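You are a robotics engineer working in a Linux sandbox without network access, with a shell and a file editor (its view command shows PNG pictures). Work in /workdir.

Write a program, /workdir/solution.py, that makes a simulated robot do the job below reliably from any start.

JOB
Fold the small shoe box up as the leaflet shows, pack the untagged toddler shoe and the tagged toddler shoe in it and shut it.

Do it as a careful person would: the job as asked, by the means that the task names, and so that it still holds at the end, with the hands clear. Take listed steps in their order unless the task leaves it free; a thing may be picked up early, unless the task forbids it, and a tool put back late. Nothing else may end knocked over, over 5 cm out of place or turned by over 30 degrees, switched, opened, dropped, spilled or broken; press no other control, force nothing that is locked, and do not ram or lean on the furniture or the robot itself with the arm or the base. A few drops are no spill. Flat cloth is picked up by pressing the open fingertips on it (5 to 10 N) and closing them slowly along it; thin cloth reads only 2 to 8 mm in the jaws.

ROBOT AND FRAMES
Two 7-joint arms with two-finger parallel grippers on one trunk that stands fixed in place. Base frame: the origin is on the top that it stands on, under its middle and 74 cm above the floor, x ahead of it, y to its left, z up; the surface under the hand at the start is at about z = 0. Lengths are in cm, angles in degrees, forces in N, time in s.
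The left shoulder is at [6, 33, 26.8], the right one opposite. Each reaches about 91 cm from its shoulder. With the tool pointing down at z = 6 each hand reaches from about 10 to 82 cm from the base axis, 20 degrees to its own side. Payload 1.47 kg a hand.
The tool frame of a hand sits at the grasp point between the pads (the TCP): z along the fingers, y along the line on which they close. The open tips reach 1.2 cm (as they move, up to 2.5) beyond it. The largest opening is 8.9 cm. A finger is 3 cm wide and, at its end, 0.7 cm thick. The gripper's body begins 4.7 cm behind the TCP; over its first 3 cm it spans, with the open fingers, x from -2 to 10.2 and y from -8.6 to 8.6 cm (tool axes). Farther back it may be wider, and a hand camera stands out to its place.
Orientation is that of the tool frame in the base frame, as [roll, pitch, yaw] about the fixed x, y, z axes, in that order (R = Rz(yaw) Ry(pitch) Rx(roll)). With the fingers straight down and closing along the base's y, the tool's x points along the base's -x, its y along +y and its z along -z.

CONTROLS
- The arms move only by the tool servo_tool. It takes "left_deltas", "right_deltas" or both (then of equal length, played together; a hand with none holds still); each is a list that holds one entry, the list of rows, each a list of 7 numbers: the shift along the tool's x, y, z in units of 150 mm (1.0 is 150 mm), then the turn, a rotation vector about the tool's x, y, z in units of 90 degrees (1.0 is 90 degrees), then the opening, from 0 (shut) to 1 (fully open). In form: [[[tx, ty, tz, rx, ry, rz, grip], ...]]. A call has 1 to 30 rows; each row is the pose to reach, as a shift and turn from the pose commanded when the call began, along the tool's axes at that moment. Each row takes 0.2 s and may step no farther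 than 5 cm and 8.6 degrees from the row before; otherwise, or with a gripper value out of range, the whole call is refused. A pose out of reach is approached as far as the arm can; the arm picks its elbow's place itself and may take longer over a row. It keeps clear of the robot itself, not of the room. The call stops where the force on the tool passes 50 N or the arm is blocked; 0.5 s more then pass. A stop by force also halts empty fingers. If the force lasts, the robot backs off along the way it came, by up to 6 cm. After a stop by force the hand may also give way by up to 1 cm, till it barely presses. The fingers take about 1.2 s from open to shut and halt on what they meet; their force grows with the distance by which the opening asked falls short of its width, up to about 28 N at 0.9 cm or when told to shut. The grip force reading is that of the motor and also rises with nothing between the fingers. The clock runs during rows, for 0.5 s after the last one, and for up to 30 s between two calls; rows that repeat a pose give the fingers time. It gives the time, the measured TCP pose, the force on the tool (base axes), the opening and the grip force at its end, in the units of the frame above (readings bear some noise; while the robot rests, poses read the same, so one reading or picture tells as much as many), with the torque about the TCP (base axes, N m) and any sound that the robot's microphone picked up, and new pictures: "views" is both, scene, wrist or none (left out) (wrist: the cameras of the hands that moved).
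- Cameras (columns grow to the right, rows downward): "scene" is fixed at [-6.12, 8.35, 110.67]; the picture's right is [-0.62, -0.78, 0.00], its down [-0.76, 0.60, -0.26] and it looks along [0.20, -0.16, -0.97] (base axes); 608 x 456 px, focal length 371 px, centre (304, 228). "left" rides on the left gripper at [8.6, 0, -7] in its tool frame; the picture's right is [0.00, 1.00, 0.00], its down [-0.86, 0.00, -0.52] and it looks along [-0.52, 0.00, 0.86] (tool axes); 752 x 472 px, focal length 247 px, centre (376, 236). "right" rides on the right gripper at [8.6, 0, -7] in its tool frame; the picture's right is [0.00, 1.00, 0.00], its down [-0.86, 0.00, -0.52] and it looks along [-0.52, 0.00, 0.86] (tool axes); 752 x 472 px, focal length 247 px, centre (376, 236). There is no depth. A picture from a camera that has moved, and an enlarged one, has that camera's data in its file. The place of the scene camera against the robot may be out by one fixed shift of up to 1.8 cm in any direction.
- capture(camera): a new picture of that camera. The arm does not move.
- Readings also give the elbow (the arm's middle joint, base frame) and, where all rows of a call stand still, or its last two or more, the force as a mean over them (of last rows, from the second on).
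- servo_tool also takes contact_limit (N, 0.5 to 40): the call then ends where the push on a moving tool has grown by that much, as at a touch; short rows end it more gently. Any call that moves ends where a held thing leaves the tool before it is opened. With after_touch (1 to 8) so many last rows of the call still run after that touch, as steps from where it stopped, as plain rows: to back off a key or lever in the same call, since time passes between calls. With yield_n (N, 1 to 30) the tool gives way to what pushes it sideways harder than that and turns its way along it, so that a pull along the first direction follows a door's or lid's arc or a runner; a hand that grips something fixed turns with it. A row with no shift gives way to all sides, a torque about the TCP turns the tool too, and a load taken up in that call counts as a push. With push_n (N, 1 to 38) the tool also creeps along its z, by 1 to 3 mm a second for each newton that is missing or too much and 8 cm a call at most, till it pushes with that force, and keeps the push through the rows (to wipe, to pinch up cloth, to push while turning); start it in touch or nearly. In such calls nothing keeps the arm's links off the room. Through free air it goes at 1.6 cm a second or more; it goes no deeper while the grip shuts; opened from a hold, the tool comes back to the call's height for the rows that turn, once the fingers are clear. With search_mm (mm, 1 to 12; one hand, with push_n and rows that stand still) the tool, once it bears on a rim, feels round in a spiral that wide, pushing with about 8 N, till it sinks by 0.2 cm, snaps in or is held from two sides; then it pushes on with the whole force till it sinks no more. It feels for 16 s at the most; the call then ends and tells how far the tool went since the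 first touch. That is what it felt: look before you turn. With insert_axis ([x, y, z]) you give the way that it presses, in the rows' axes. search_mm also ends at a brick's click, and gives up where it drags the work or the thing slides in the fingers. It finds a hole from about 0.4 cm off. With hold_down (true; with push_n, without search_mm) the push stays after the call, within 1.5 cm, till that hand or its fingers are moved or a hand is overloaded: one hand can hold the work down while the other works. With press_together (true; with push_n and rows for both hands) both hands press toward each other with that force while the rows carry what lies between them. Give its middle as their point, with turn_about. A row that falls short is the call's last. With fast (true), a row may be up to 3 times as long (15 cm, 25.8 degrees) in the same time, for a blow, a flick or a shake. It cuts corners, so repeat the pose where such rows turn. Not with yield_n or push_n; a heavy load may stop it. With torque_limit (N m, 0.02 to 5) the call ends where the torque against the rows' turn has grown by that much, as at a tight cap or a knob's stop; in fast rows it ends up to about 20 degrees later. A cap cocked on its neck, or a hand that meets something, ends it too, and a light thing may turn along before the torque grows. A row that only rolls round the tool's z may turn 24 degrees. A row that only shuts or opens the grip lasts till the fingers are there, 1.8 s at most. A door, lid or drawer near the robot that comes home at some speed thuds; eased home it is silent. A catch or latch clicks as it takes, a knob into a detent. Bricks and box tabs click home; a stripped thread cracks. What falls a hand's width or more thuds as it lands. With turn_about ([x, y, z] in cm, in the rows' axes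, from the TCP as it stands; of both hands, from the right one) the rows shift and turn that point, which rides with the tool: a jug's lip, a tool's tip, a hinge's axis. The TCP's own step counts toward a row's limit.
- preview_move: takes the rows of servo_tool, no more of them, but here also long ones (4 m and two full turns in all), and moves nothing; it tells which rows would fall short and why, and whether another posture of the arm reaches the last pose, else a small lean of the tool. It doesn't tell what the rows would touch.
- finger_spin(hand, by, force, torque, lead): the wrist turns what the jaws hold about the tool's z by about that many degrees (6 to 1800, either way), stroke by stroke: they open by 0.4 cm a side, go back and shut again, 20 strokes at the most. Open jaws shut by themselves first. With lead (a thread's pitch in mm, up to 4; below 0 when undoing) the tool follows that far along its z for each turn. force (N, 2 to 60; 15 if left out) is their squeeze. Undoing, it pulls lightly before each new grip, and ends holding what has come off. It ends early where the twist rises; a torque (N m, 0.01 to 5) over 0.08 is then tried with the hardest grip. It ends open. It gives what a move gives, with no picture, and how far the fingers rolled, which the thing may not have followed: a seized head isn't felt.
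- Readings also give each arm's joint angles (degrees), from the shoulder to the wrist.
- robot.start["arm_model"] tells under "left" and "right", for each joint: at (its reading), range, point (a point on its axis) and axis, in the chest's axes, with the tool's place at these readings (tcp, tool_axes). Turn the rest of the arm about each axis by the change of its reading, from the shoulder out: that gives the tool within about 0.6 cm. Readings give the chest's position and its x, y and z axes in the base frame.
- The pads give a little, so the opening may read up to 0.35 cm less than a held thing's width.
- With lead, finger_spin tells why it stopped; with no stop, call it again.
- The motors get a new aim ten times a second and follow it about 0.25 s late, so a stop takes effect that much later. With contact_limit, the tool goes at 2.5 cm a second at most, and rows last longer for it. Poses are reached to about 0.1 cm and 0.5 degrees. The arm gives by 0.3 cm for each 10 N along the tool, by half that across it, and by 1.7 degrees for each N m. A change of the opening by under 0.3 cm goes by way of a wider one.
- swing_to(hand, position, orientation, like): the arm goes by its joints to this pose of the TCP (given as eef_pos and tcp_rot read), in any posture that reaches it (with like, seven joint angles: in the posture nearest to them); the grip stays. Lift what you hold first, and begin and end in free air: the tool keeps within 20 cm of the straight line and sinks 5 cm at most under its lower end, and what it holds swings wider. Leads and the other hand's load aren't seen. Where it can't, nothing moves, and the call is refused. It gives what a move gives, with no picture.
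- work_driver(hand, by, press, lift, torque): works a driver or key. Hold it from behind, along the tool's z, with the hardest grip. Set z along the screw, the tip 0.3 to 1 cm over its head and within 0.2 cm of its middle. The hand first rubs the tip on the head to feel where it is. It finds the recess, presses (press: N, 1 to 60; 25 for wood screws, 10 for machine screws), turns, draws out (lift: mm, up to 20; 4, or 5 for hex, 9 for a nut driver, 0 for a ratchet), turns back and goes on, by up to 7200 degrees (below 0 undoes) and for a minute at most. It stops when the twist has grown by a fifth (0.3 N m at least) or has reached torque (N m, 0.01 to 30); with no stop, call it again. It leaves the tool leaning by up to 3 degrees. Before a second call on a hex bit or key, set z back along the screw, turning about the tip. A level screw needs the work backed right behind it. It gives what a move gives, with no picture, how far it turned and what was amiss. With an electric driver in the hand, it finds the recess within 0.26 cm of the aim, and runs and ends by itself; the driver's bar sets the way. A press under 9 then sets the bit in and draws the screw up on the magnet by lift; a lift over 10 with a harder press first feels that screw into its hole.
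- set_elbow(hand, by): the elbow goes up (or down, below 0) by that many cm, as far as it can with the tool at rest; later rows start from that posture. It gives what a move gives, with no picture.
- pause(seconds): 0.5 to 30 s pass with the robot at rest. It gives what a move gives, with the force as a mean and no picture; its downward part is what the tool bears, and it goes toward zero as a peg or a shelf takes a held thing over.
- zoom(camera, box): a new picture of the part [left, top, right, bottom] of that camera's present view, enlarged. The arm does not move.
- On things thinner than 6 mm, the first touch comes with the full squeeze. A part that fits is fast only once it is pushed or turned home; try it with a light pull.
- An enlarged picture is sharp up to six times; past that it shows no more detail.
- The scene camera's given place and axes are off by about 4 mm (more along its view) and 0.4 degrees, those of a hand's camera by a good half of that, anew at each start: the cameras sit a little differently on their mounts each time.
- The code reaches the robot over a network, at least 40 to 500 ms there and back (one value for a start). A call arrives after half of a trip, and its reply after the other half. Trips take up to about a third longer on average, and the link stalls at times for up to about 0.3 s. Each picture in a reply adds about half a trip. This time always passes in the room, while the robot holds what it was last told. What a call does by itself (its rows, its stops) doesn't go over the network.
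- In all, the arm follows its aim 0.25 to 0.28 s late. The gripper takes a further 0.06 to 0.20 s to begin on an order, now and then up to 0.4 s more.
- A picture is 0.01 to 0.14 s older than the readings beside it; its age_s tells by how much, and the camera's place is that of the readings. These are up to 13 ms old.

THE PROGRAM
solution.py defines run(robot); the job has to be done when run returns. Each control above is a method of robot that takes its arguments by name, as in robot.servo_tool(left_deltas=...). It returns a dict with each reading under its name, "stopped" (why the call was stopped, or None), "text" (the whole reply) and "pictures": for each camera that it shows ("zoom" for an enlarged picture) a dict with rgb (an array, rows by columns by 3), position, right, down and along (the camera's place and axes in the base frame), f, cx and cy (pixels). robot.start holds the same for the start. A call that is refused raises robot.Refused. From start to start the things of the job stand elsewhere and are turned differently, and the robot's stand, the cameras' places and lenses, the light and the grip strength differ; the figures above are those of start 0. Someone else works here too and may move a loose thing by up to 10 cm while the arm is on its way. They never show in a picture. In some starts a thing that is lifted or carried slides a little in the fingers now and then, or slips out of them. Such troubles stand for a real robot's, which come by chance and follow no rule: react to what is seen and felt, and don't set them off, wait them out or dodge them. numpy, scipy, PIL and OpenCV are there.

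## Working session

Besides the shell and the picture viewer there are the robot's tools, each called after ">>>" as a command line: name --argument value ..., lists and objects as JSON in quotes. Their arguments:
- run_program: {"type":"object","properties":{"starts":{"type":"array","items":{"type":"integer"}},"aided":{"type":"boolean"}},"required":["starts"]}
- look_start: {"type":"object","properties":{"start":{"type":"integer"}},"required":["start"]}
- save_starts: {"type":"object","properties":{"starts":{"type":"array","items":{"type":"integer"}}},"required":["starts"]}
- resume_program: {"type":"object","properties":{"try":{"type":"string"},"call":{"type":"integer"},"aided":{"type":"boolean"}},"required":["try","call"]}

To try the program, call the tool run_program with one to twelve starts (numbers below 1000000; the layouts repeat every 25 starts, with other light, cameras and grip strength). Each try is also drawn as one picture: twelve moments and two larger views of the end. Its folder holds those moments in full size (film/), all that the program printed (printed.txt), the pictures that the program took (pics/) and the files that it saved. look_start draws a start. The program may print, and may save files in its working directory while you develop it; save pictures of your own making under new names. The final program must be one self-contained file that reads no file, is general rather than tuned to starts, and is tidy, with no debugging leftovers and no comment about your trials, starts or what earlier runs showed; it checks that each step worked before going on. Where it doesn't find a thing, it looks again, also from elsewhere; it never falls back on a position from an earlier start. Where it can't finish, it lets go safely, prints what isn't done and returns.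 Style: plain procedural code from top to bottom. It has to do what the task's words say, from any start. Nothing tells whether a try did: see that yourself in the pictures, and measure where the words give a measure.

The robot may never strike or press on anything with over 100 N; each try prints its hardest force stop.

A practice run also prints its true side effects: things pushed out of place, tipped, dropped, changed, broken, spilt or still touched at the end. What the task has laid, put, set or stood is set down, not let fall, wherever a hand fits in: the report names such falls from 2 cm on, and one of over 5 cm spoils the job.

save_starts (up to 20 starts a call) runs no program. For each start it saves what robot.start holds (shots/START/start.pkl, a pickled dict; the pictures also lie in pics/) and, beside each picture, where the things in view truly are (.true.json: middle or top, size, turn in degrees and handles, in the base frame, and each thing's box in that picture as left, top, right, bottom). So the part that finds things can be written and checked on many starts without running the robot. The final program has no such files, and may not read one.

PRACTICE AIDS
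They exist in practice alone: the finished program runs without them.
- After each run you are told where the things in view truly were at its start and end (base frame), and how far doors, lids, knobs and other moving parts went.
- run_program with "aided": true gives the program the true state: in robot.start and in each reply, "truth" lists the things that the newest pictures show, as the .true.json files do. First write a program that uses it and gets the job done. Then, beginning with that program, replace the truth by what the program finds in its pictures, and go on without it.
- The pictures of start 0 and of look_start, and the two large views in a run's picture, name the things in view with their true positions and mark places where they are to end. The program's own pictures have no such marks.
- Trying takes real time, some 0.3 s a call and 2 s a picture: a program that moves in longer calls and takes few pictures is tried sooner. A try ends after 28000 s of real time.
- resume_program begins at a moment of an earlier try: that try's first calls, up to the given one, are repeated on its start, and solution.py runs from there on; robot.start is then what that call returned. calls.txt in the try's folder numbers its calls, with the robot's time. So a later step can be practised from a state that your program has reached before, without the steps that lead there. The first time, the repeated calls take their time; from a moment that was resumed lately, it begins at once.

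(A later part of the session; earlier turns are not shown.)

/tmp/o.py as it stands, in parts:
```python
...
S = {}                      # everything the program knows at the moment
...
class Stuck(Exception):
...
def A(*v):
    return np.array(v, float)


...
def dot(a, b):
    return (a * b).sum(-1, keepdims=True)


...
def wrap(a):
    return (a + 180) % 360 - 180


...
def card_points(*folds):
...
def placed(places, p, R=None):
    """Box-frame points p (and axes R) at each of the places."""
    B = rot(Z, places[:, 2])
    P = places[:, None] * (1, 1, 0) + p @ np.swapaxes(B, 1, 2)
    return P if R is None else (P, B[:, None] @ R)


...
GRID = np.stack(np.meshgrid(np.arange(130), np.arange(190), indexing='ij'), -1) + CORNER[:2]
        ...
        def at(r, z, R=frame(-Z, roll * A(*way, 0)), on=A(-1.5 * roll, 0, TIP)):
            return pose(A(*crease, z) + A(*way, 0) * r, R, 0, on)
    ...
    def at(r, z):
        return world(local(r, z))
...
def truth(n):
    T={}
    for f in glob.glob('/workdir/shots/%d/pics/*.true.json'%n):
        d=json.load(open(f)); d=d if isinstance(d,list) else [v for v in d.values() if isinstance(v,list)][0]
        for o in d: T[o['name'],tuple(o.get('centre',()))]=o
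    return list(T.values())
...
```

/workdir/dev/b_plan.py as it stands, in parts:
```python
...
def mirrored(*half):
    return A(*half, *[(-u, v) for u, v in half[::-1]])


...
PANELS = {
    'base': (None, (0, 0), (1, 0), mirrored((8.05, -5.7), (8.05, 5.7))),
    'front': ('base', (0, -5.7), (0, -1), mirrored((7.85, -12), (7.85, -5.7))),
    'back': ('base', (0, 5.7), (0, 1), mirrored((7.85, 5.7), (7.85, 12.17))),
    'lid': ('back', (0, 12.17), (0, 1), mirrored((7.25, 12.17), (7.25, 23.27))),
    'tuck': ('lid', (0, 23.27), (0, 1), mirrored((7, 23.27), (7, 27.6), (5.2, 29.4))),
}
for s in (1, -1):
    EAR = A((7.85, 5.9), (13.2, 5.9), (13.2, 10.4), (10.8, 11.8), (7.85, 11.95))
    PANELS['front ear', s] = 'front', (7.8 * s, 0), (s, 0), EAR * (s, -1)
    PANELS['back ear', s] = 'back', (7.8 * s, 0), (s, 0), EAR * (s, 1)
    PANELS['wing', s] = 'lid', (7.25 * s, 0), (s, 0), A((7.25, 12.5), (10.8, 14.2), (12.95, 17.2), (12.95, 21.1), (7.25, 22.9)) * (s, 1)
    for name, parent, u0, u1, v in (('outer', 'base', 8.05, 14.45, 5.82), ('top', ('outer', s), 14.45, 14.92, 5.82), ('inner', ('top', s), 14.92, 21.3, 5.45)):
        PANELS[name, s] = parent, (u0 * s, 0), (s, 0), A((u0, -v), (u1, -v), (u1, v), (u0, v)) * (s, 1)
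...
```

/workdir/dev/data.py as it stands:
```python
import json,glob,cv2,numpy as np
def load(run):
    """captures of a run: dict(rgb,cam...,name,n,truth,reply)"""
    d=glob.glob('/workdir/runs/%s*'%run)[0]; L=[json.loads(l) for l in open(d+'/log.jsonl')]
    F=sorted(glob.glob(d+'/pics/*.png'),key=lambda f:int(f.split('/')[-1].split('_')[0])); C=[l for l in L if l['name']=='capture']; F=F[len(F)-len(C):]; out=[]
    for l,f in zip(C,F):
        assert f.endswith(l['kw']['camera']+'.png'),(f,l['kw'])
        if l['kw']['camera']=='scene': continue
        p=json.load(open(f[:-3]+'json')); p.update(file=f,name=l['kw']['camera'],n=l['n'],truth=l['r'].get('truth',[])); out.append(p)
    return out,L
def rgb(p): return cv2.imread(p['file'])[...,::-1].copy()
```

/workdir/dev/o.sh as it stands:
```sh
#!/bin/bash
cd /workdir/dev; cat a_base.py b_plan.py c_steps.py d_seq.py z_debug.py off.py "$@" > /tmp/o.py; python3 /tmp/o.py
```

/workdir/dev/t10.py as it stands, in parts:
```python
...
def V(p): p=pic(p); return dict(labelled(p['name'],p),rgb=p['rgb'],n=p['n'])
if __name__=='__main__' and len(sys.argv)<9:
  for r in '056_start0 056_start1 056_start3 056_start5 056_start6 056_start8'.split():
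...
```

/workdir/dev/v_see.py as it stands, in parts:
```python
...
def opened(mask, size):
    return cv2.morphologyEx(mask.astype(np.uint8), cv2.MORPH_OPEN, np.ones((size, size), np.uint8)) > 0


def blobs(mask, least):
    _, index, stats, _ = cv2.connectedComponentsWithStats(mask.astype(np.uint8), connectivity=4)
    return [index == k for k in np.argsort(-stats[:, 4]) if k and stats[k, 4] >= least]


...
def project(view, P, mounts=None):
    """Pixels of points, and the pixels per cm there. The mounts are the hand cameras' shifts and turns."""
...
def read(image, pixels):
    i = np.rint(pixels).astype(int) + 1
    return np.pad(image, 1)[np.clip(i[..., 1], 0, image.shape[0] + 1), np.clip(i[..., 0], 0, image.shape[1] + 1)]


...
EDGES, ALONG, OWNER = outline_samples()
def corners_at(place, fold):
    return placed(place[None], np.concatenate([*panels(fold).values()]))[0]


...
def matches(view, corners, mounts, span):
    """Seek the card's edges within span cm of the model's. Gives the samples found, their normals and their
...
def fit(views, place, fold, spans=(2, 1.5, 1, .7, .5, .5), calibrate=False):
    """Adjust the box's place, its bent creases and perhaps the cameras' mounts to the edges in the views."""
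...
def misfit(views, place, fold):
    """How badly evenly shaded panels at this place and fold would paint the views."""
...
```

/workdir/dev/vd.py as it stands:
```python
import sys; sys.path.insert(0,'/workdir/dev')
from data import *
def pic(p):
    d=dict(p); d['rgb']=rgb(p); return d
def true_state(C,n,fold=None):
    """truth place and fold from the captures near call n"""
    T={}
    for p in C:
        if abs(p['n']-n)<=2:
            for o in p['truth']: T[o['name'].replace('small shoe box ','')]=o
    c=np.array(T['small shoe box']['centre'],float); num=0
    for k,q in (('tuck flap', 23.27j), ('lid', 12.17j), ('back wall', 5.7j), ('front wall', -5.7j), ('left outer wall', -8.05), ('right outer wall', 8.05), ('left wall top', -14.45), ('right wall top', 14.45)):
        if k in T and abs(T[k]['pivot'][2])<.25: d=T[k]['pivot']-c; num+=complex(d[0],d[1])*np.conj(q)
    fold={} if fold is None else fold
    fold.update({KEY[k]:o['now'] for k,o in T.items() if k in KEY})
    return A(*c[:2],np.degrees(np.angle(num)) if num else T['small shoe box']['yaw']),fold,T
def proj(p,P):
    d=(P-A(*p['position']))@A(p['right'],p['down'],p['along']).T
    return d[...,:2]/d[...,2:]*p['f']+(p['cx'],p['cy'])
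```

```bash
cd /workdir/dev; python3 - <<'E'
s=open('b_plan.py').read()
s=s.replace("mirrored((7.85, -12), (7.85, -5.7))","mirrored((0, -10.95), (.75, -11.25), (1.05, -12), (7.85, -12), (7.85, -5.7))[:-1]")
s=s.replace("mirrored((7, 23.27), (7, 27.6), (5.2, 29.4))","mirrored((6.8, 23.27), (6.8, 27.4), (6.2, 28.7), (4.9, 29.2))")
s=s.replace("A((7.25, 12.5), (10.8, 14.2), (12.95, 17.2), (12.95, 21.1), (7.25, 22.9))","A((7.25, 12.3), (9, 12.9), (11, 14.4), (12.85, 17.2), (12.85, 21), (7.25, 22.8))")
open('b_plan.py','w').write(s)
s=open('t10.py').read(); i=s.index("if __name__"); open('vd.py','a').write(s[:i]); open('t10.py','w').write(s[i:])
E
cat > t11.py <<'E'
from scipy.optimize import least_squares
groups=[]  # (start index, views, place, fold)
for i,r in enumerate('056_start0 056_start1 056_start3 056_start5 056_start6 056_start8'.split()):
    C,L=load(r); groups.append((i,[V(p) for p in C],true_state(C,C[1]['n'])[0],{}))
C,L=load('053'); fold={}
for n in sorted({p['n'] for p in C if p['name']=='left' and p['n']<470}):
    ps=[p for p in C if n<=p['n']<=n+1]
    if len(ps)<2: continue
    place,fold,_=true_state(C,n,fold); groups.append((6,[V(p) for p in ps],place,dict(fold)))
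print(len(groups))
keys=list(PANELS); O={k:PANELS[k][3].copy() for k in keys}
slots={}
for k in keys:
    for j,(u,v) in enumerate(O[k]): slots.setdefault((k if isinstance(k,str) else k[0],abs(u),v),[]).append((k,j,np.sign(u)))
SL=list(slots)
def setup(x):
    for i,sl in enumerate(SL):
        for k,j,sg in slots[sl]: PANELS[k][3][j]=O[k][j]+x[2*i:2*i+2]*(sg,1)
no=2*len(SL); x=np.zeros(no+7*12+3*len(groups))
for span in (1.2,.7,.4):
    setup(x); obs=[]
    for g,(i,views,place,fold) in enumerate(groups):
        m=x[no+12*i:][:12]; c=corners_at(place+x[no+84+3*g:][:3],fold)
        for v in views:
            k,nr,off,rim,_=matches(v,c,m,span); k,nr,off=k[rim],nr[rim],off[rim]; px,sc=project(v,EDGES[k]@c,m)
            obs.append((g,v,k,nr,px+nr*off[:,None],1/np.sqrt(1+(.1*sc[:,0])**2)))
    def res(x):
        setup(x); cs=[corners_at(G[2]+x[no+84+3*g:][:3],G[3]) for g,G in enumerate(groups)]
        return np.concatenate([dot(project(v,EDGES[k]@cs[g],x[no+12*groups[g][0]:][:12])[0]-t,nr)[:,0]*w for g,v,k,nr,t,w in obs])
    r=res(x); J=np.column_stack([(res(x+.01*e)-r)/.01 for e in np.eye(len(x))]); W=1/(1+r**2/(1+4*span**2))**2
    pr=np.r_[[30.]*no,[60.]*84,[600,600,100]*len(groups)]
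    x=x-np.linalg.solve(J.T*W@J+np.diag(pr),J.T*W@r+pr*x); print(span,len(r),np.median(abs(r)),np.median(abs(res(x))))
for i,sl in enumerate(SL): print(sl[0],A(*sl[1:]),A(*sl[1:])+x[2*i:2*i+2])
print(x[no:no+84].reshape(7,12)); print(x[no+84:].reshape(-1,3).std(0))
E
time ./o.sh v_see.py vd.py t11.py
```

```text
27
1.2 11790 0.9653902874282781 0.32335115839194295
0.7 11704 0.4185943460874678 0.29587842740449416
0.4 11545 0.3368706268958954 0.3294320994173473
base [ 8.05 -5.7 ] [ 8.07 -5.9 ]
base [8.05 5.7 ] [8.06 5.7 ]
front [  0.   -10.95] [  0.   -11.01]
front [  0.75 -11.25] [  0.71 -11.27]
front [  1.05 -12.  ] [  1.17 -12.11]
front [  7.85 -12.  ] [  7.83 -12.1 ]
front [ 7.85 -5.7 ] [ 7.88 -5.6 ]
back [7.85 5.7 ] [7.9 5.7]
back [ 7.85 12.17] [ 7.88 12.15]
lid [ 7.25 12.17] [ 7.38 12.17]
lid [ 7.25 23.27] [ 7.33 23.31]
tuck [ 6.8  23.27] [ 6.87 23.24]
tuck [ 6.8 27.4] [ 6.82 27.47]
tuck [ 6.2 28.7] [ 6.12 28.62]
tuck [ 4.9 29.2] [ 4.92 29.13]
front ear [ 7.85 -5.9 ] [ 7.72 -5.6 ]
front ear [13.2 -5.9] [13.16 -5.6 ]
front ear [ 13.2 -10.4] [ 13.16 -10.36]
front ear [ 10.8 -11.8] [ 10.71 -11.75]
front ear [  7.85 -11.95] [  7.68 -12.  ]
back ear [7.85 5.9 ] [7.66 5.91]
back ear [13.2  5.9] [13.12  5.9 ]
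back ear [13.2 10.4] [13.13 10.33]
back ear [10.8 11.8] [10.67 11.75]
back ear [ 7.85 11.95] [ 7.69 11.98]
wing [ 7.25 12.3 ] [ 7.19 12.16]
wing [ 9.  12.9] [ 9.15 12.84]
wing [11.  14.4] [11.03 14.42]
wing [12.85 17.2 ] [12.84 17.01]
wing [12.85 21.  ] [12.82 20.83]
wing [ 7.25 22.8 ] [ 7.12 22.87]
outer [ 8.05 -5.82] [ 8.16 -5.81]
outer [14.45 -5.82] [14.5  -5.81]
outer [14.45  5.82] [14.45  5.81]
outer [8.05 5.82] [8.07 5.87]
top [14.45 -5.82] [14.3  -5.64]
top [14.92 -5.82] [14.92 -5.64]
top [14.92  5.82] [14.92  5.56]
top [14.45  5.82] [14.46  5.56]
inner [14.92 -5.45] [14.81 -5.49]
inner [21.3  -5.45] [21.29 -5.2 ]
inner [21.3   5.45] [21.3   5.21]
inner [14.92  5.45] [14.8  5.5]
[[-0.04  0.15 -0.09 -0.07  0.01  0.11  0.04 -0.09  0.11  0.02 -0.19 -0.2 ]
 [ 0.08 -0.18  0.2   0.21 -0.06  0.01 -0.06 -0.12  0.24  0.13  0.1  -0.01]
 [-0.1  -0.22 -0.21 -0.01 -0.08 -0.03  0.02  0.14 -0.42 -0.06  0.16 -0.02]
 [-0.15  0.04  0.09  0.04 -0.11 -0.18 -0.01 -0.3  -0.05  0.15 -0.25  0.07]
 [ 0.05  0.13  0.19  0.08 -0.02 -0.13  0.3   0.23  0.25  0.09 -0.13  0.01]
 [-0.    0.11  0.1  -0.13 -0.02  0.    0.17 -0.11  0.3   0.06  0.07  0.11]
 [ 0.03  0.28  0.36 -0.13  0.12 -0.16  0.09 -0.1   0.33 -0.03  0.31 -0.29]]
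[0.04 0.06 0.07]
real	0m24.785s
user	0m24.027s
sys	0m1.321s
```

```bash
cd /workdir/dev; python3 - <<'E'
s=open('b_plan.py').read()
s=s.replace("mirrored((0, -10.95), (.75, -11.25), (1.05, -12), (7.85, -12), (7.85, -5.7))[:-1]","mirrored((0, -11), (.75, -11.3), (1.1, -12.1), (7.85, -12.1), (7.85, -5.7))[:-1]")
s=s.replace("mirrored((6.8, 23.27), (6.8, 27.4), (6.2, 28.7), (4.9, 29.2))","mirrored((6.85, 23.27), (6.85, 27.4), (6.1, 28.6), (4.9, 29.15))")
s=s.replace("A((7.25, 12.3), (9, 12.9), (11, 14.4), (12.85, 17.2), (12.85, 21), (7.25, 22.8))","A((7.25, 12.2), (9.15, 12.85), (11, 14.4), (12.85, 17), (12.85, 20.85), (7.25, 22.85))")
s=s.replace("A((7.85, 5.9), (13.2, 5.9), (13.2, 10.4), (10.8, 11.8), (7.85, 11.95))","A((7.8, 5.8), (13.15, 5.8), (13.15, 10.35), (10.7, 11.75), (7.8, 12))")
s=s.replace("14.45, 14.92, 5.82), ('inner', ('top', s), 14.92, 21.3, 5.45)","14.45, 14.92, 5.6), ('inner', ('top', s), 14.92, 21.3, 5.35)")
open('b_plan.py','w').write(s)
E
cat > t12.py <<'E'
S['mounts']=A(0.03,0.28,0.36,-0.13,0.12,-0.16,0.09,-0.1,0.33,-0.03,0.31,-0.29)
rs=np.random.default_rng(0)
def nm(k): return k if isinstance(k,str) else ''.join(w[0] for w in k[0].split())+'+-'[k[1]<0]
for run in ('053','055'):
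  C,L=load(run); tf={} if run=='053' else {**{k:90 for k in PANELS if 'ear' in k[0] or k[0]=='wing'},'tuck':65}; est=dict(tf)
  for n in sorted({p['n'] for p in C if p['name']=='left'}):
    ps=[p for p in C if n<=p['n']<=n+1]
    if len(ps)<2: continue
    place,tf,_=true_state(C,n,tf); views=[V(p) for p in ps]
    for k,v in tf.items():
        if abs(v-est.get(k,0))>25 or (not est.get(k) and abs(v)>12): est[k]=v+rs.normal()*6
    t=time.time(); f=fit(views,place+rs.normal(0,(.6,.6,2)),est); est.update(f['fold'])
    print(run,n,f['place']-place,'%.2f'%f['doubt'],f['right'],f['wrong'],' '.join('%s%+.0f'%(nm(k),est.get(k,0)-v) for k,v in tf.items() if abs(est.get(k,0)-v)>4),'%.1fs'%(time.time()-t))
E
time ./o.sh v_see.py vd.py t12.py
```

```text
053 2 [ 0.01  0.14 -0.05] 0.04 325 13  0.1s
053 33 [-0.09  0.15 -0.15] 0.04 337 22  0.1s
053 48 [-0.07  0.14 -0.29] 0.05 240 19  0.1s
053 67 [-0.09  0.12  0.04] 0.04 301 10  0.1s
053 82 [ 0.04  0.09 -0.13] 0.04 342 19  0.1s
053 96 [-0.03  0.22  0.04] 0.06 221 12  0.1s
053 120 [ 0.03  0.18 -0.17] 0.05 284 17  0.1s
053 135 [0.01 0.13 0.01] 0.05 287 5  0.1s
053 159 [ 0.02  0.09 -0.01] 0.04 365 10  0.1s
053 187 [-0.    0.1  -0.13] 0.04 366 7  0.1s
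053 216 [ 0.08  0.07 -0.14] 0.06 247 15  0.1s
053 228 [ 0.01  0.14 -0.08] 0.05 286 7  0.1s
053 256 [ 0.01  0.1  -0.09] 0.04 304 7  0.1s
053 285 [ 0.04  0.13 -0.35] 0.04 353 24 w++4 0.1s
053 299 [ 0.02  0.08 -0.13] 0.05 299 12  0.1s
053 330 [-0.06  0.11 -0.  ] 0.06 239 8 t+-5 i++5 0.1s
053 356 [-0.03  0.12 -0.07] 0.05 351 16  0.1s
053 369 [ 0.06  0.06 -0.13] 0.05 303 7  0.1s
053 417 [-0.14  0.01  0.36] 0.06 228 21 lid+5 tuck+13 t++6 0.1s
053 432 [ 0.1  -0.04 -0.36] 0.06 202 2 lid+5 tuck+13 0.1s
053 462 [ 0.01 -0.05 -0.09] 0.06 181 7 lid+5 tuck+13 0.1s
053 488 [ 0.01 -0.01 -0.39] 0.06 215 10 lid+5 tuck+13 0.1s
053 520 [-0.04  0.16 -0.21] 0.07 162 4 lid+6 tuck+12 0.2s
053 549 [-0.02 -0.05 -0.12] 0.07 225 6 lid+6 fe+-4 i+-4 0.2s
053 580 [ 0.03 -0.01 -0.22] 0.06 269 6 lid+6 be-+4 fe+-4 i+-5 0.1s
053 606 [-0.03 -0.02 -0.16] 0.08 247 13 be-+5 tuck-11 i-+4 fe+-4 i+-5 0.1s
053 624 [-0.1   0.   -0.17] 0.19 97 25 lid-8 tuck-15 i-+4 fe+-4 i+-5 0.1s
053 628 [-0.02  0.09  0.04] 0.10 136 1 t-+5 i-+4 fe+-4 0.1s
053 632 [-0.08  0.14 -0.13] 0.12 134 16 o++7 t-+5 i-+4 fe+-10 0.1s
053 636 [-0.18  0.18  0.16] 0.13 135 9 lid+5 be+-8 o++6 t-+6 i-+4 fe+-10 i+-4 0.1s
053 640 [-0.16  0.36 -0.85] 0.21 52 69 back-9 lid+19 be+-15 w++11 o--7 o++9 t-+6 i-+4 fe+-10 i+-4 0.1s
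053 644 [ 0.24  0.26 -0.04] 0.11 62 68 back-13 lid+18 be+-16 w++11 tuck-6 o--11 o++9 t-+6 i-+4 front+9 fe+-10 0.1s
053 648 [ 0.1   0.34 -0.39] 0.11 120 8 back-8 lid+18 be+-9 w++11 tuck-5 o--6 t-+6 i-+4 fe+-17 0.1s
053 652 [ 0.06  0.27 -0.55] 0.14 126 27 back-10 lid+6 be+-8 w++4 o--6 o++8 t-+6 i-+4 front+5 fe+-16 0.1s
053 679 [0.02 0.29 0.11] 0.10 156 21 be+-8 tuck+12 o++10 t-+6 fe--4 fe+-9 0.2s
053 683 [-0.08  0.27  0.12] 0.10 151 21 be+-9 tuck+11 o++10 t-+7 fe--4 fe+-8 0.2s
055 2 [-0.08 -0.06 -0.21] 0.09 190 75 fe++5 be++5 w+-6 be--6 w--12 tuck+6 o++19 lid+5 back+10 0.1s
055 17 [ 0.14  0.1  -0.39] 0.07 153 56 fe++5 be++5 w--11 tuck+6 o++14 lid+4 back+6 0.1s
055 47 [ 0.02 -0.04 -0.25] 0.06 185 7 fe++6 be++5 w--19 tuck+6 0.1s
055 73 [ 0.03 -0.05  0.03] 0.06 220 9 fe++6 be++5 w--21 tuck+6 0.2s
055 110 [-0.05  0.13 -0.05] 0.07 164 2 fe++6 be++6 be-+4 w--4 tuck+6 lid+4 0.1s
055 139 [ 0.   -0.07 -0.17] 0.07 220 15 fe++6 be++6 fe--4 be-+5 o++4 lid+4 0.1s
055 170 [ 0.03  0.07 -0.39] 0.06 262 8 fe++6 be++6 be-+5 lid+5 0.1s
055 183 [ 0.03 -0.   -0.33] 0.09 191 4 fe++6 be++6 fe--5 w-+13 0.1s
055 187 [ 0.05 -0.03 -0.37] 0.08 243 4 fe++6 be++6 fe--5 be-+5 o-+5 0.2s
055 199 [0.06 0.05 0.67] 0.07 224 3 fe++6 be++6 be-+5 t++4 lid+5 0.1s
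055 217 [-0.   -0.   -0.24] 0.13 104 2 fe++5 be++6 fe--5 be-+5 t++4 lid-11 back+4 0.1s
055 221 [-0.08  0.03 -0.18] 0.11 111 2 fe++5 be++6 fe--7 be-+5 t++4 lid-6 0.1s
055 226 [-0.02 -0.03 -0.22] 0.11 131 13 fe++4 be++6 fe--9 be-+5 tuck-5 t++5 lid-20 back+9 0.1s
055 231 [-0.12  0.06 -0.07] 0.10 124 4 be++6 fe--8 be-+5 lid-16 back+8 0.1s
055 235 [-0.07 -0.06 -0.29] 0.10 134 2 be++6 fe--11 be-+5 lid-14 back+7 0.1s
055 239 [ 0.01  0.07 -0.38] 0.10 118 3 be++6 fe--13 be-+5 lid-13 back+7 0.1s
055 243 [ 0.02 -0.03 -0.26] 0.10 129 2 be++6 fe--14 be-+5 lid-18 back+8 0.1s
055 247 [-0.04  0.08 -0.24] 0.10 129 2 be++6 fe--15 be-+5 w-+5 tuck+11 lid-11 back+7 0.1s
055 271 [-0.11  0.1  -0.19] 0.08 174 4 be++6 fe--13 be-+5 w-+6 0.2s
055 275 [-0.05 -0.   -0.2 ] 0.09 175 1 be++7 fe--11 be-+6 w-+6 t++5 t-+4 0.1s
real	0m10.309s
user	0m10.303s
sys	0m0.187s
```

```bash
cd /workdir/dev; cat >> v_see.py <<'E'


def seen(views, P, *names):
    """For each of the named maps, the number of views in which each of the points falls on it."""
    pixels = [project(view, P)[0] for view in views]
    return [sum(read(view[name], at) for view, at in zip(views, pixels)) for name in names]


def find_box(views, fold):
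    """The best fit of the box anywhere on the table."""
    card, table = seen(views, np.dstack([GRID, GRID[..., 0] * 0]), 'card', 'table')
    found = blobs(opened((card > table + .5) & (S['room'][..., 0] > -3), 4), 100)
    if not found:
        return None
    pts = card_points(fold)
    trials = np.stack(np.meshgrid(*[np.arange(-10, 11, 2.)] * 2, np.arange(-180, 180, 10.)), -1).reshape(-1, 3)
    trials[:, :2] += GRID[found[0]].mean(0) - placed(trials * Z, pts.mean(0)[None])[:, 0, :2]
    card, table = seen(views, placed(trials, pts[::2]), 'card', 'table')
    score, fits = (card - 2 * table).sum(1), []
    for _ in range(4):
        best = trials[np.argmax(score)]
        fits.append(fit(views, best, fold, (3, 2, 1.5, 1, .7, .5)))
        score[np.abs(wrap(trials[:, 2] - best[2])) < 25] = -np.inf
    return max(fits, key=lambda f: f['right'] - f['wrong'])
E
cat > t13.py <<'E'
S['room']=np.ones((130,190,1))
for r in '056_start0 056_start1 056_start3 056_start5 056_start6 056_start8'.split():
    C,L=load(r); views=[V(p) for p in C]; place=true_state(C,C[1]['n'])[0]; S['mounts']=np.zeros(12)
    t=time.time(); f=find_box(views,{}); print(r,f['place']-place,f['right'],f['wrong'],'%.1f'%(time.time()-t))
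rs=np.random.default_rng(0); S['mounts']=np.zeros(12); S['mounts known']=np.diag([25.]*12)
def nm(k): return k if isinstance(k,str) else ''.join(w[0] for w in k[0].split())+'+-'[k[1]<0]
for run in ('053',):
  C,L=load(run); tf={}; est=dict(tf); old={}
  for n in sorted({p['n'] for p in C if p['name']=='left' and p['n']<610}):
    ps=[p for p in C if n<=p['n']<=n+1]
    if len(ps)<2: continue
    place,tf,_=true_state(C,n,tf); views=[V(p) for p in ps]; act=[]
    for k,v in tf.items():
        if abs(v-est.get(k,0))>25 or (not est.get(k) and abs(v)>12): est[k]=v+rs.normal()*6; act.append(k)
    t=time.time(); f=fit(views,place+rs.normal(0,(.6,.6,2)),est,calibrate=n<360); est.update(f['fold'])
    if n<360: S['mounts'],S['mounts known']=f['mounts'],f['known']
    print(run,n,f['place']-place,'%.2f'%f['doubt'],f['right'],f['wrong'],S['mounts'] if n in(2,33,356) else '')
    for k in act:
        a=np.arange(0,135,7.5); c=A(*[misfit(views,f['place'],{**est,k:x}) for x in a]); print('    ',nm(k),tf[k],a[c.argmin()],np.int32((c-c.min())/10),'%.1fs'%(time.time()-t))
E
time ./o.sh v_see.py vd.py t13.py
```

```text
056_start0 [ 0.08 -0.03  0.18] 925 25 0.6
056_start1 [ 0.08 -0.01 -0.18] 1400 31 0.7
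056_start3 [-0.15  0.22 -0.16] 837 67 0.8
056_start5 [0.11 0.03 0.25] 842 75 0.8
056_start6 [-0.07 -0.03  0.3 ] 908 76 0.8
056_start8 [-0.01 -0.18 -0.  ] 729 24 0.6
053 2 [ 0.18 -0.01  0.22] 0.23 322 13 [ 0.05  0.15  0.29 -0.19  0.07  0.04  0.05  0.09  0.39  0.04  0.11 -0.05]
053 33 [-0.21  0.21 -0.09] 0.21 337 22 [ 0.07  0.21  0.22 -0.15  0.12 -0.13  0.08  0.03  0.37  0.01  0.25 -0.18]
     front 82.6 82.5 [642 604 554 489 413 321 219 115  51  37  20   0  20  46  68  89 108 130] 0.2s
053 48 [-0.06  0.23 -0.24] 0.20 238 18 
053 67 [-0.14  0.1   0.14] 0.08 298 11 
     fe+ 90.5 97.5 [102  95  87  78  69  59  48  38  27  17  11   4   0   0   0   2   5  10] 0.2s
053 82 [ 0.02  0.08 -0.12] 0.07 343 22 
053 96 [-0.02  0.19  0.04] 0.08 217 11 
053 120 [ 0.06  0.15 -0.17] 0.06 286 18 
     fe- 90.1 90.0 [36 34 32 31 30 28 25 21 16 11  6  2  0  3  7 10 13 17] 0.2s
053 135 [0.04 0.14 0.04] 0.05 288 6 
053 159 [ 0.02  0.12 -0.03] 0.05 362 11 
     be+ 90.8 67.5 [92 86 78 68 55 41 25  9  1  0  0  2  2  3  3  3  3  3] 0.2s
053 187 [ 0.    0.13 -0.18] 0.05 364 6 
     be- 94.0 60.0 [94 88 79 69 56 43 26  8  0  1  2  3  2  3  2  2  2  2] 0.2s
053 216 [ 0.06  0.07 -0.12] 0.07 248 20 
     tuck 73.8 75.0 [284 253 217 178 136 106  68  38  25  13   0  19  47  78 110 139 166 193] 0.2s
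053 228 [-0.02  0.15 -0.1 ] 0.06 285 6 
053 256 [ 0.01  0.12 -0.12] 0.05 301 7 
     w+ 96.3 97.5 [135 126 116  98  81  63  41  15   5   3   3   3   2   0   0   1   2   2] 0.2s
053 285 [ 0.02  0.1  -0.34] 0.05 354 22 
     w- 96.7 97.5 [233 229 225 219 210 191 169 142 120 103  82  56  22   0  26  53  80 108] 0.2s
053 299 [ 0.02  0.06 -0.11] 0.06 299 13 
053 330 [-0.09  0.12 -0.04] 0.06 241 9 
     i+ 86.3 97.5 [254 242 222 197 164 126  82  39  18  19  21  12   1   0   8  17  25  31] 0.2s
053 356 [-0.04  0.13 -0.16] 0.06 352 15 [ 0.05  0.26  0.34 -0.17  0.14 -0.22  0.06 -0.11  0.33 -0.08  0.36 -0.33]
     o+ 39.5 37.5 [193 176 148 112  63   0  15  59  96 107 134 151 157 157 158 168 175 164] 0.2s
     i+ 41.0 45.0 [146 131 109  82  53  18   0  27  36  48  59  72  73  77  83  88  87  88] 0.3s
053 369 [ 0.08  0.09 -0.21] 0.05 308 6 
053 417 [-0.15  0.    0.34] 0.07 232 21 
     back 84.0 75.0 [ 616  566  506  440  365  306  258  195  156   80    0    9  150  424  685  931 1181 1396] 0.2s
     o+ 89.5 90.0 [267 283 291 290 285 274 255 230 197 159 110  54   0  13  18  22  24  14] 0.3s
     t+ 87.3 60.0 [ 12  10  10   8   6   4   2   1   0   0   0   4  10  31  53  74  96 117] 0.5s
     i+ 92.1 0.0 [  0   3   4   4   4   4   3   2   2   2   3   6  12  30  52  74  93 113] 0.6s
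053 432 [ 0.12 -0.   -0.32] 0.06 198 2 
053 462 [ 0.03 -0.05 -0.09] 0.06 187 7 
     i- 89.9 90.0 [135 157 169 179 189 192 189 187 173 153 114  69   0  14  68  79  99 112] 0.3s
053 488 [ 0.02 -0.02 -0.46] 0.06 215 10 
     o- 39.4 37.5 [174 161 138 104  59   0   2  34  74  97 109 140 144 154 166 171 175 172] 0.3s
     i- 44.3 45.0 [154 138 116  92  62  27   0  27  34  43  53  69  75  83  88  91  91  87] 0.4s
053 520 [-0.04  0.18 -0.35] 0.07 163 3 
     o- 89.6 90.0 [353 358 353 362 369 368 354 323 281 228 161  82   0  29  39  45  51  58] 0.3s
     t- 86.9 67.5 [ 42  36  30  25  19  13   8   3   1   0   2   6   6  24  52  78 105 129] 0.4s
     i- 92.5 60.0 [  7   6   5   3   2   1   0   0   0   0   2   7  11  12  36  62  88 111] 0.5s
053 549 [-0.01 -0.04 -0.18] 0.07 222 7 
053 580 [ 0.01 -0.   -0.36] 0.06 283 4 
053 606 [-0.01 -0.   -0.18] 0.08 248 14 
real	0m12.355s
user	0m11.967s
sys	0m0.563s
```

```bash
cd /workdir/dev; cat > t14.py <<'E'
import pickle
def floor_map(v):
    m=opened(v['card']+v['table']>.8,5); return sum(blobs(m,m.size/60),np.zeros(m.shape,np.float32))
out=[]
for r in '056_start0 056_start1 056_start3 056_start5 056_start6 056_start8'.split():
    C,L=load(r); views=[V(p) for p in C]; S['mounts']=np.zeros(12); d=glob.glob('/workdir/runs/%s*'%r)[0]
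    st=[V(dict(json.load(open(d+'/pics/000_%s.json'%c)),file=d+'/pics/000_%s.png'%c,name=c,n=0)) for c in ('left','right')]
    views=st+views
    for v in views: v['floor']=floor_map(v)
    t=time.time(); zs=np.arange(0,28,2.)
    free=A(*[seen(views,np.dstack([GRID,GRID[...,0]*0+z]),'floor')[0]>0 for z in zs])
    H=2*np.cumprod(1-free,0).sum(0); blue,=seen(views,np.dstack([GRID,GRID[...,0]*0+3]),'blue')
    print(r,time.time()-t,[(o['name'][:6],o['centre'],o.get('yaw')) for o in truth(int(r.split('t')[-1])) if 'leaflet' in o['name'] or 'packed' in o['name']])
    im=cv2.applyColorMap(np.uint8(H*9),cv2.COLORMAP_JET); b=cv2.applyColorMap(np.uint8(np.clip(blue*40,0,255)),cv2.COLORMAP_HOT)
    out.append(np.hstack([cv2.resize(x[20:115][::-1,::-1],None,fx=2.6,fy=2.6,interpolation=cv2.INTER_NEAREST) for x in (im,b)]))
cv2.imwrite('/workdir/m.png',np.vstack([np.hstack(out[i:i+2]) for i in (0,2,4)]))
E
time ./o.sh v_see.py vd.py t14.py
```

```text
056_start0 0.16371893882751465 [('packed', [54.7, 31.5, 11.0], -92.0)]
056_start1 0.21525979042053223 [('box le', [48.7, -28.1, 13.3], -102.0), ('packed', [54.7, 41.5, 11.0], -92.0)]
056_start3 0.22521185874938965 [('packed', [49.7, 56.5, 11.0], -92.0), ('box le', [44.4, -17.2, 13.3], -95.0), ('packed', [49.5, 57.0, 3.7], -87.0)]
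056_start5 0.21725153923034668 [('box le', [46.5, -10.1, 13.3], -89.0)]
056_start6 0.21223711967468262 [('box le', [43.6, -16.5, 13.3], -94.0)]
056_start8 0.1636660099029541 [('box le', [48.3, -44.4, 13.3], -86.0), ('packed', [54.7, 31.5, 11.0], -92.0)]
real	0m2.894s
user	0m2.990s
sys	0m0.212s
```

View /workdir/m.png

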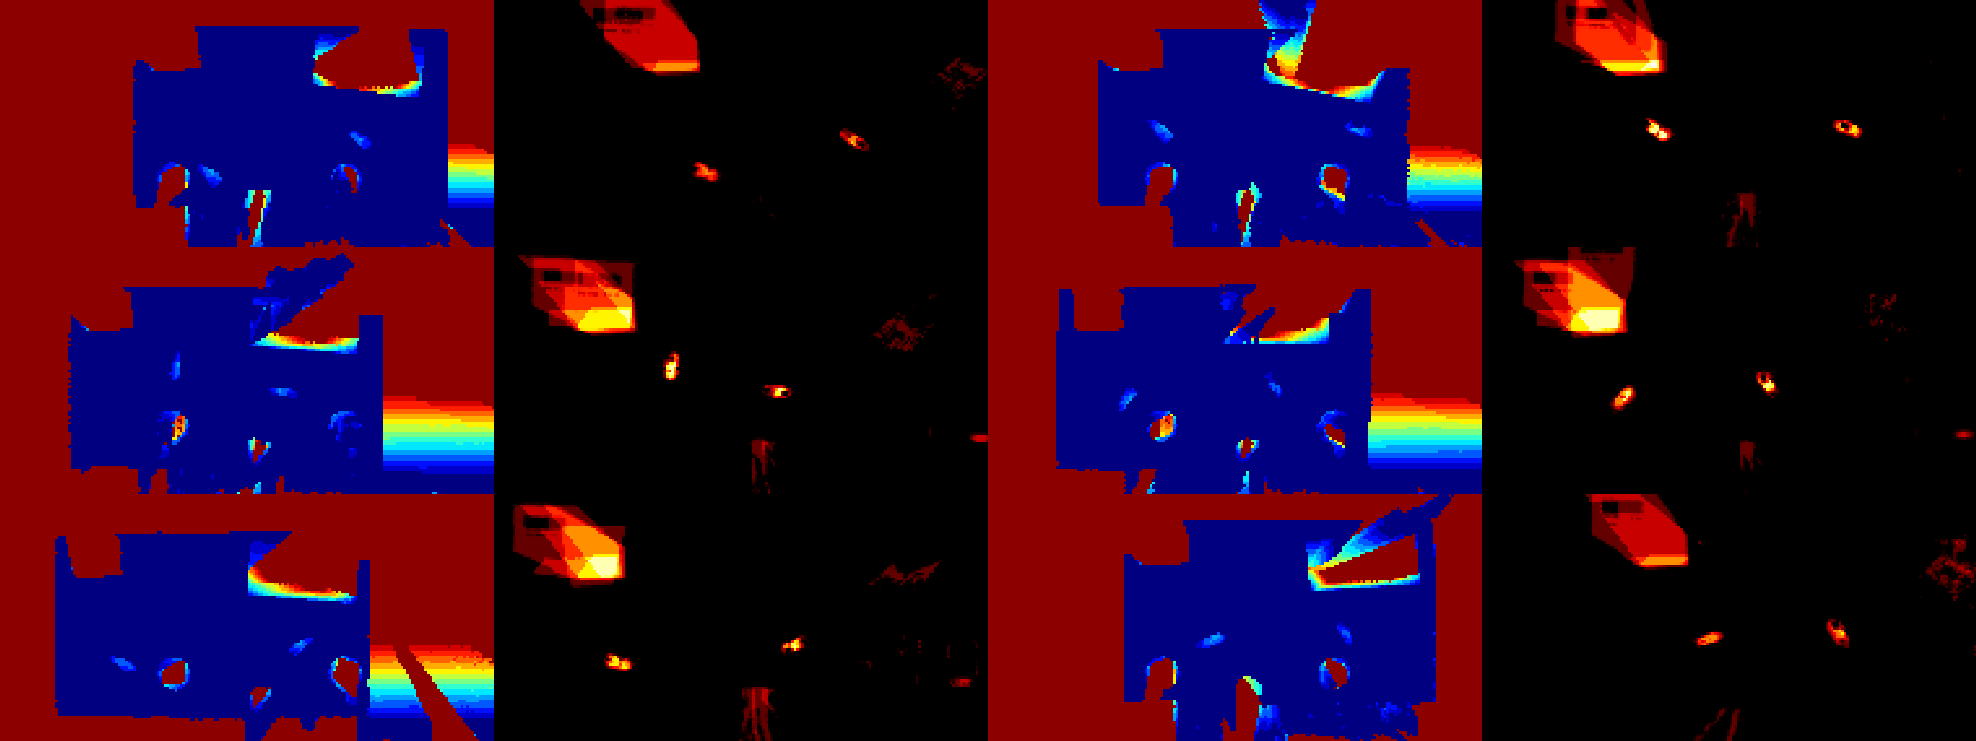

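```bash
cd /workdir/dev; cat > t15.py <<'E'
def floor_map(v):
    m=opened(v['card']+v['table']>.8,5); return sum(blobs(m,m.size/60),np.zeros(m.shape,np.float32))
out=[]
for r in '056_start1 056_start3 056_start5 056_start8'.split():
    C,L=load(r); views=[V(p) for p in C]; S['mounts']=np.zeros(12); d=glob.glob('/workdir/runs/%s*'%r)[0]
    st=[V(dict(json.load(open(d+'/pics/000_%s.json'%c)),file=d+'/pics/000_%s.png'%c,name=c,n=0)) for c in ('left','right')]
    for v in (st+views+views)[:8]:
        im=v['rgb'][:415,:,::-1].copy(); f=floor_map(v)>0; im[...,1][f]=np.minimum(255,im[...,1][f]+60.); out.append(cv2.resize(im,None,fx=.6,fy=.6,interpolation=cv2.INTER_AREA))
cv2.imwrite('/workdir/m.png',np.vstack([np.hstack(out[i:i+4]) for i in range(0,24,4)]))
E
time ./o.sh v_see.py vd.py t15.py
```

```text
real	0m1.504s
user	0m1.651s
sys	0m0.200s
```

View /workdir/m.png

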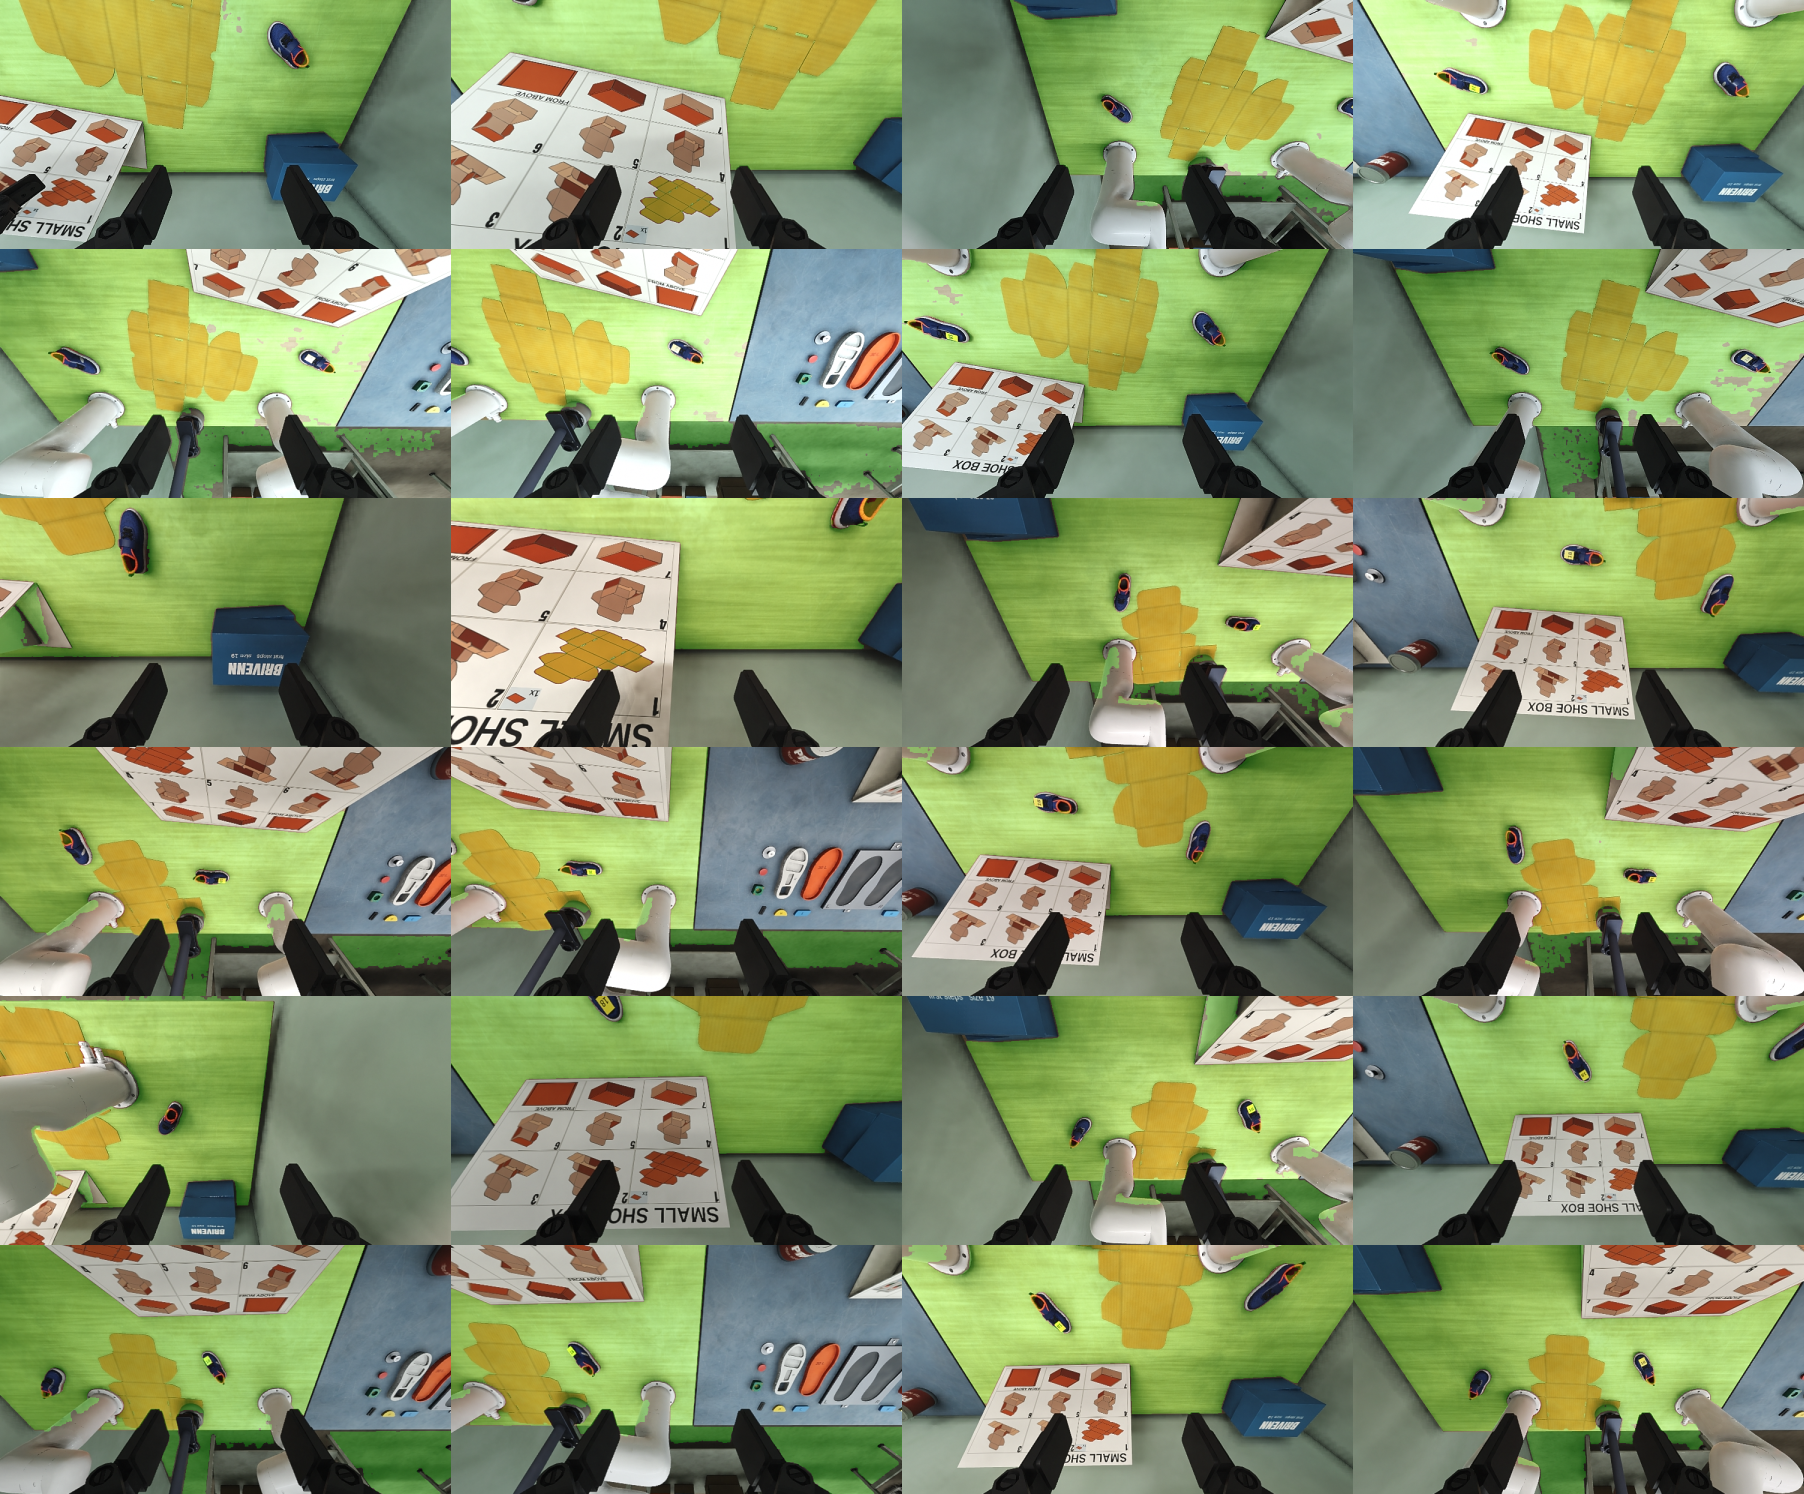

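```bash
cd /workdir/dev; cat > t16.py <<'E'
S['mounts']=A(0.03,0.28,0.36,-0.13,0.12,-0.16,0.09,-0.1,0.33,-0.03,0.31,-0.29)
C,L=load('053'); views=[V(p) for p in C if p['n']<525]; out=[]; crops=[]
for name in ('untagged toddler shoe','tagged toddler shoe'):
    o=[o for p in C for o in p['truth'] if o['name']==name][0]; at=A(*o['centre'][:2],o['yaw']-90); print(o)
    U,W,H=np.meshgrid(np.arange(-7,7,.2),np.arange(-3.4,3.4,.2),np.arange(0,6.4,.2),indexing='ij'); P=placed(at[None],np.stack([U,W,H],-1).reshape(-1,3))[0]
    t,=seen(views,P,'table'); occ=(t<1.5).reshape(U.shape)
    for z in (0,3,6,9,12,15,18,21,24): print(z*.2,U[...,z][occ[...,z]].min(initial=99).round(1),U[...,z][occ[...,z]].max(initial=-99).round(1))
    top=np.vstack([np.uint8(occ.sum(2).T*9),np.uint8(occ.sum(1).T[::-1]*9)]); out.append(cv2.resize(np.dstack([top]*3),None,fx=10,fy=10,interpolation=cv2.INTER_NEAREST))
    sc=[(project(v,at*(1,1,0)+2*Z),v) for v in views]; sc=[(s[0],px,v) for (px,s),v in sc if 80<px[0]<670 and 70<px[1]<300]; sc.sort(key=lambda x:-x[0])
    for s,px,v in sc[:5]: r=int(s*9); crops.append(cv2.resize(cv2.getRectSubPix(v['rgb'],(2*r,2*r),tuple(px))[...,::-1],(280,280)))
crops+=[crops[0]*0]*(10-len(crops))
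cv2.imwrite('/workdir/m.png',np.vstack([np.hstack(out),np.hstack(crops[:5]),np.hstack(crops[5:])]))
E
time ./o.sh v_see.py vd.py t16.py
```

```text
{'name': 'untagged toddler shoe', 'centre': [35.4, 30.7, 2.6], 'size': [4.6, 11.6, 5.1], 'yaw': 63.0, 'tilt': 0, 'foot_top_z': [0.0, 5.1]}
0.0 -5.2 5.0
0.6000000000000001 -5.6 5.4
1.2000000000000002 -5.6 5.4
1.8 -5.4 5.4
2.4000000000000004 -4.8 5.2
3.0 -3.8 5.2
3.6 -2.6 5.2
4.2 -0.6 5.0
4.800000000000001 0.6 5.2
{'name': 'tagged toddler shoe', 'centre': [19.4, -31.1, 2.6], 'size': [4.6, 11.6, 5.1], 'yaw': 52.0, 'tilt': 0, 'foot_top_z': [0.0, 5.1]}
0.0 -1.6 5.0
0.6000000000000001 -5.0 5.2
1.2000000000000002 -5.4 5.0
1.8 -5.4 4.8
2.4000000000000004 -5.2 5.0
3.0 -5.0 5.2
3.6 -3.2 5.0
4.2 -2.0 5.0
4.800000000000001 -1.2 4.6
real	0m3.102s
user	0m3.131s
sys	0m0.863s
```

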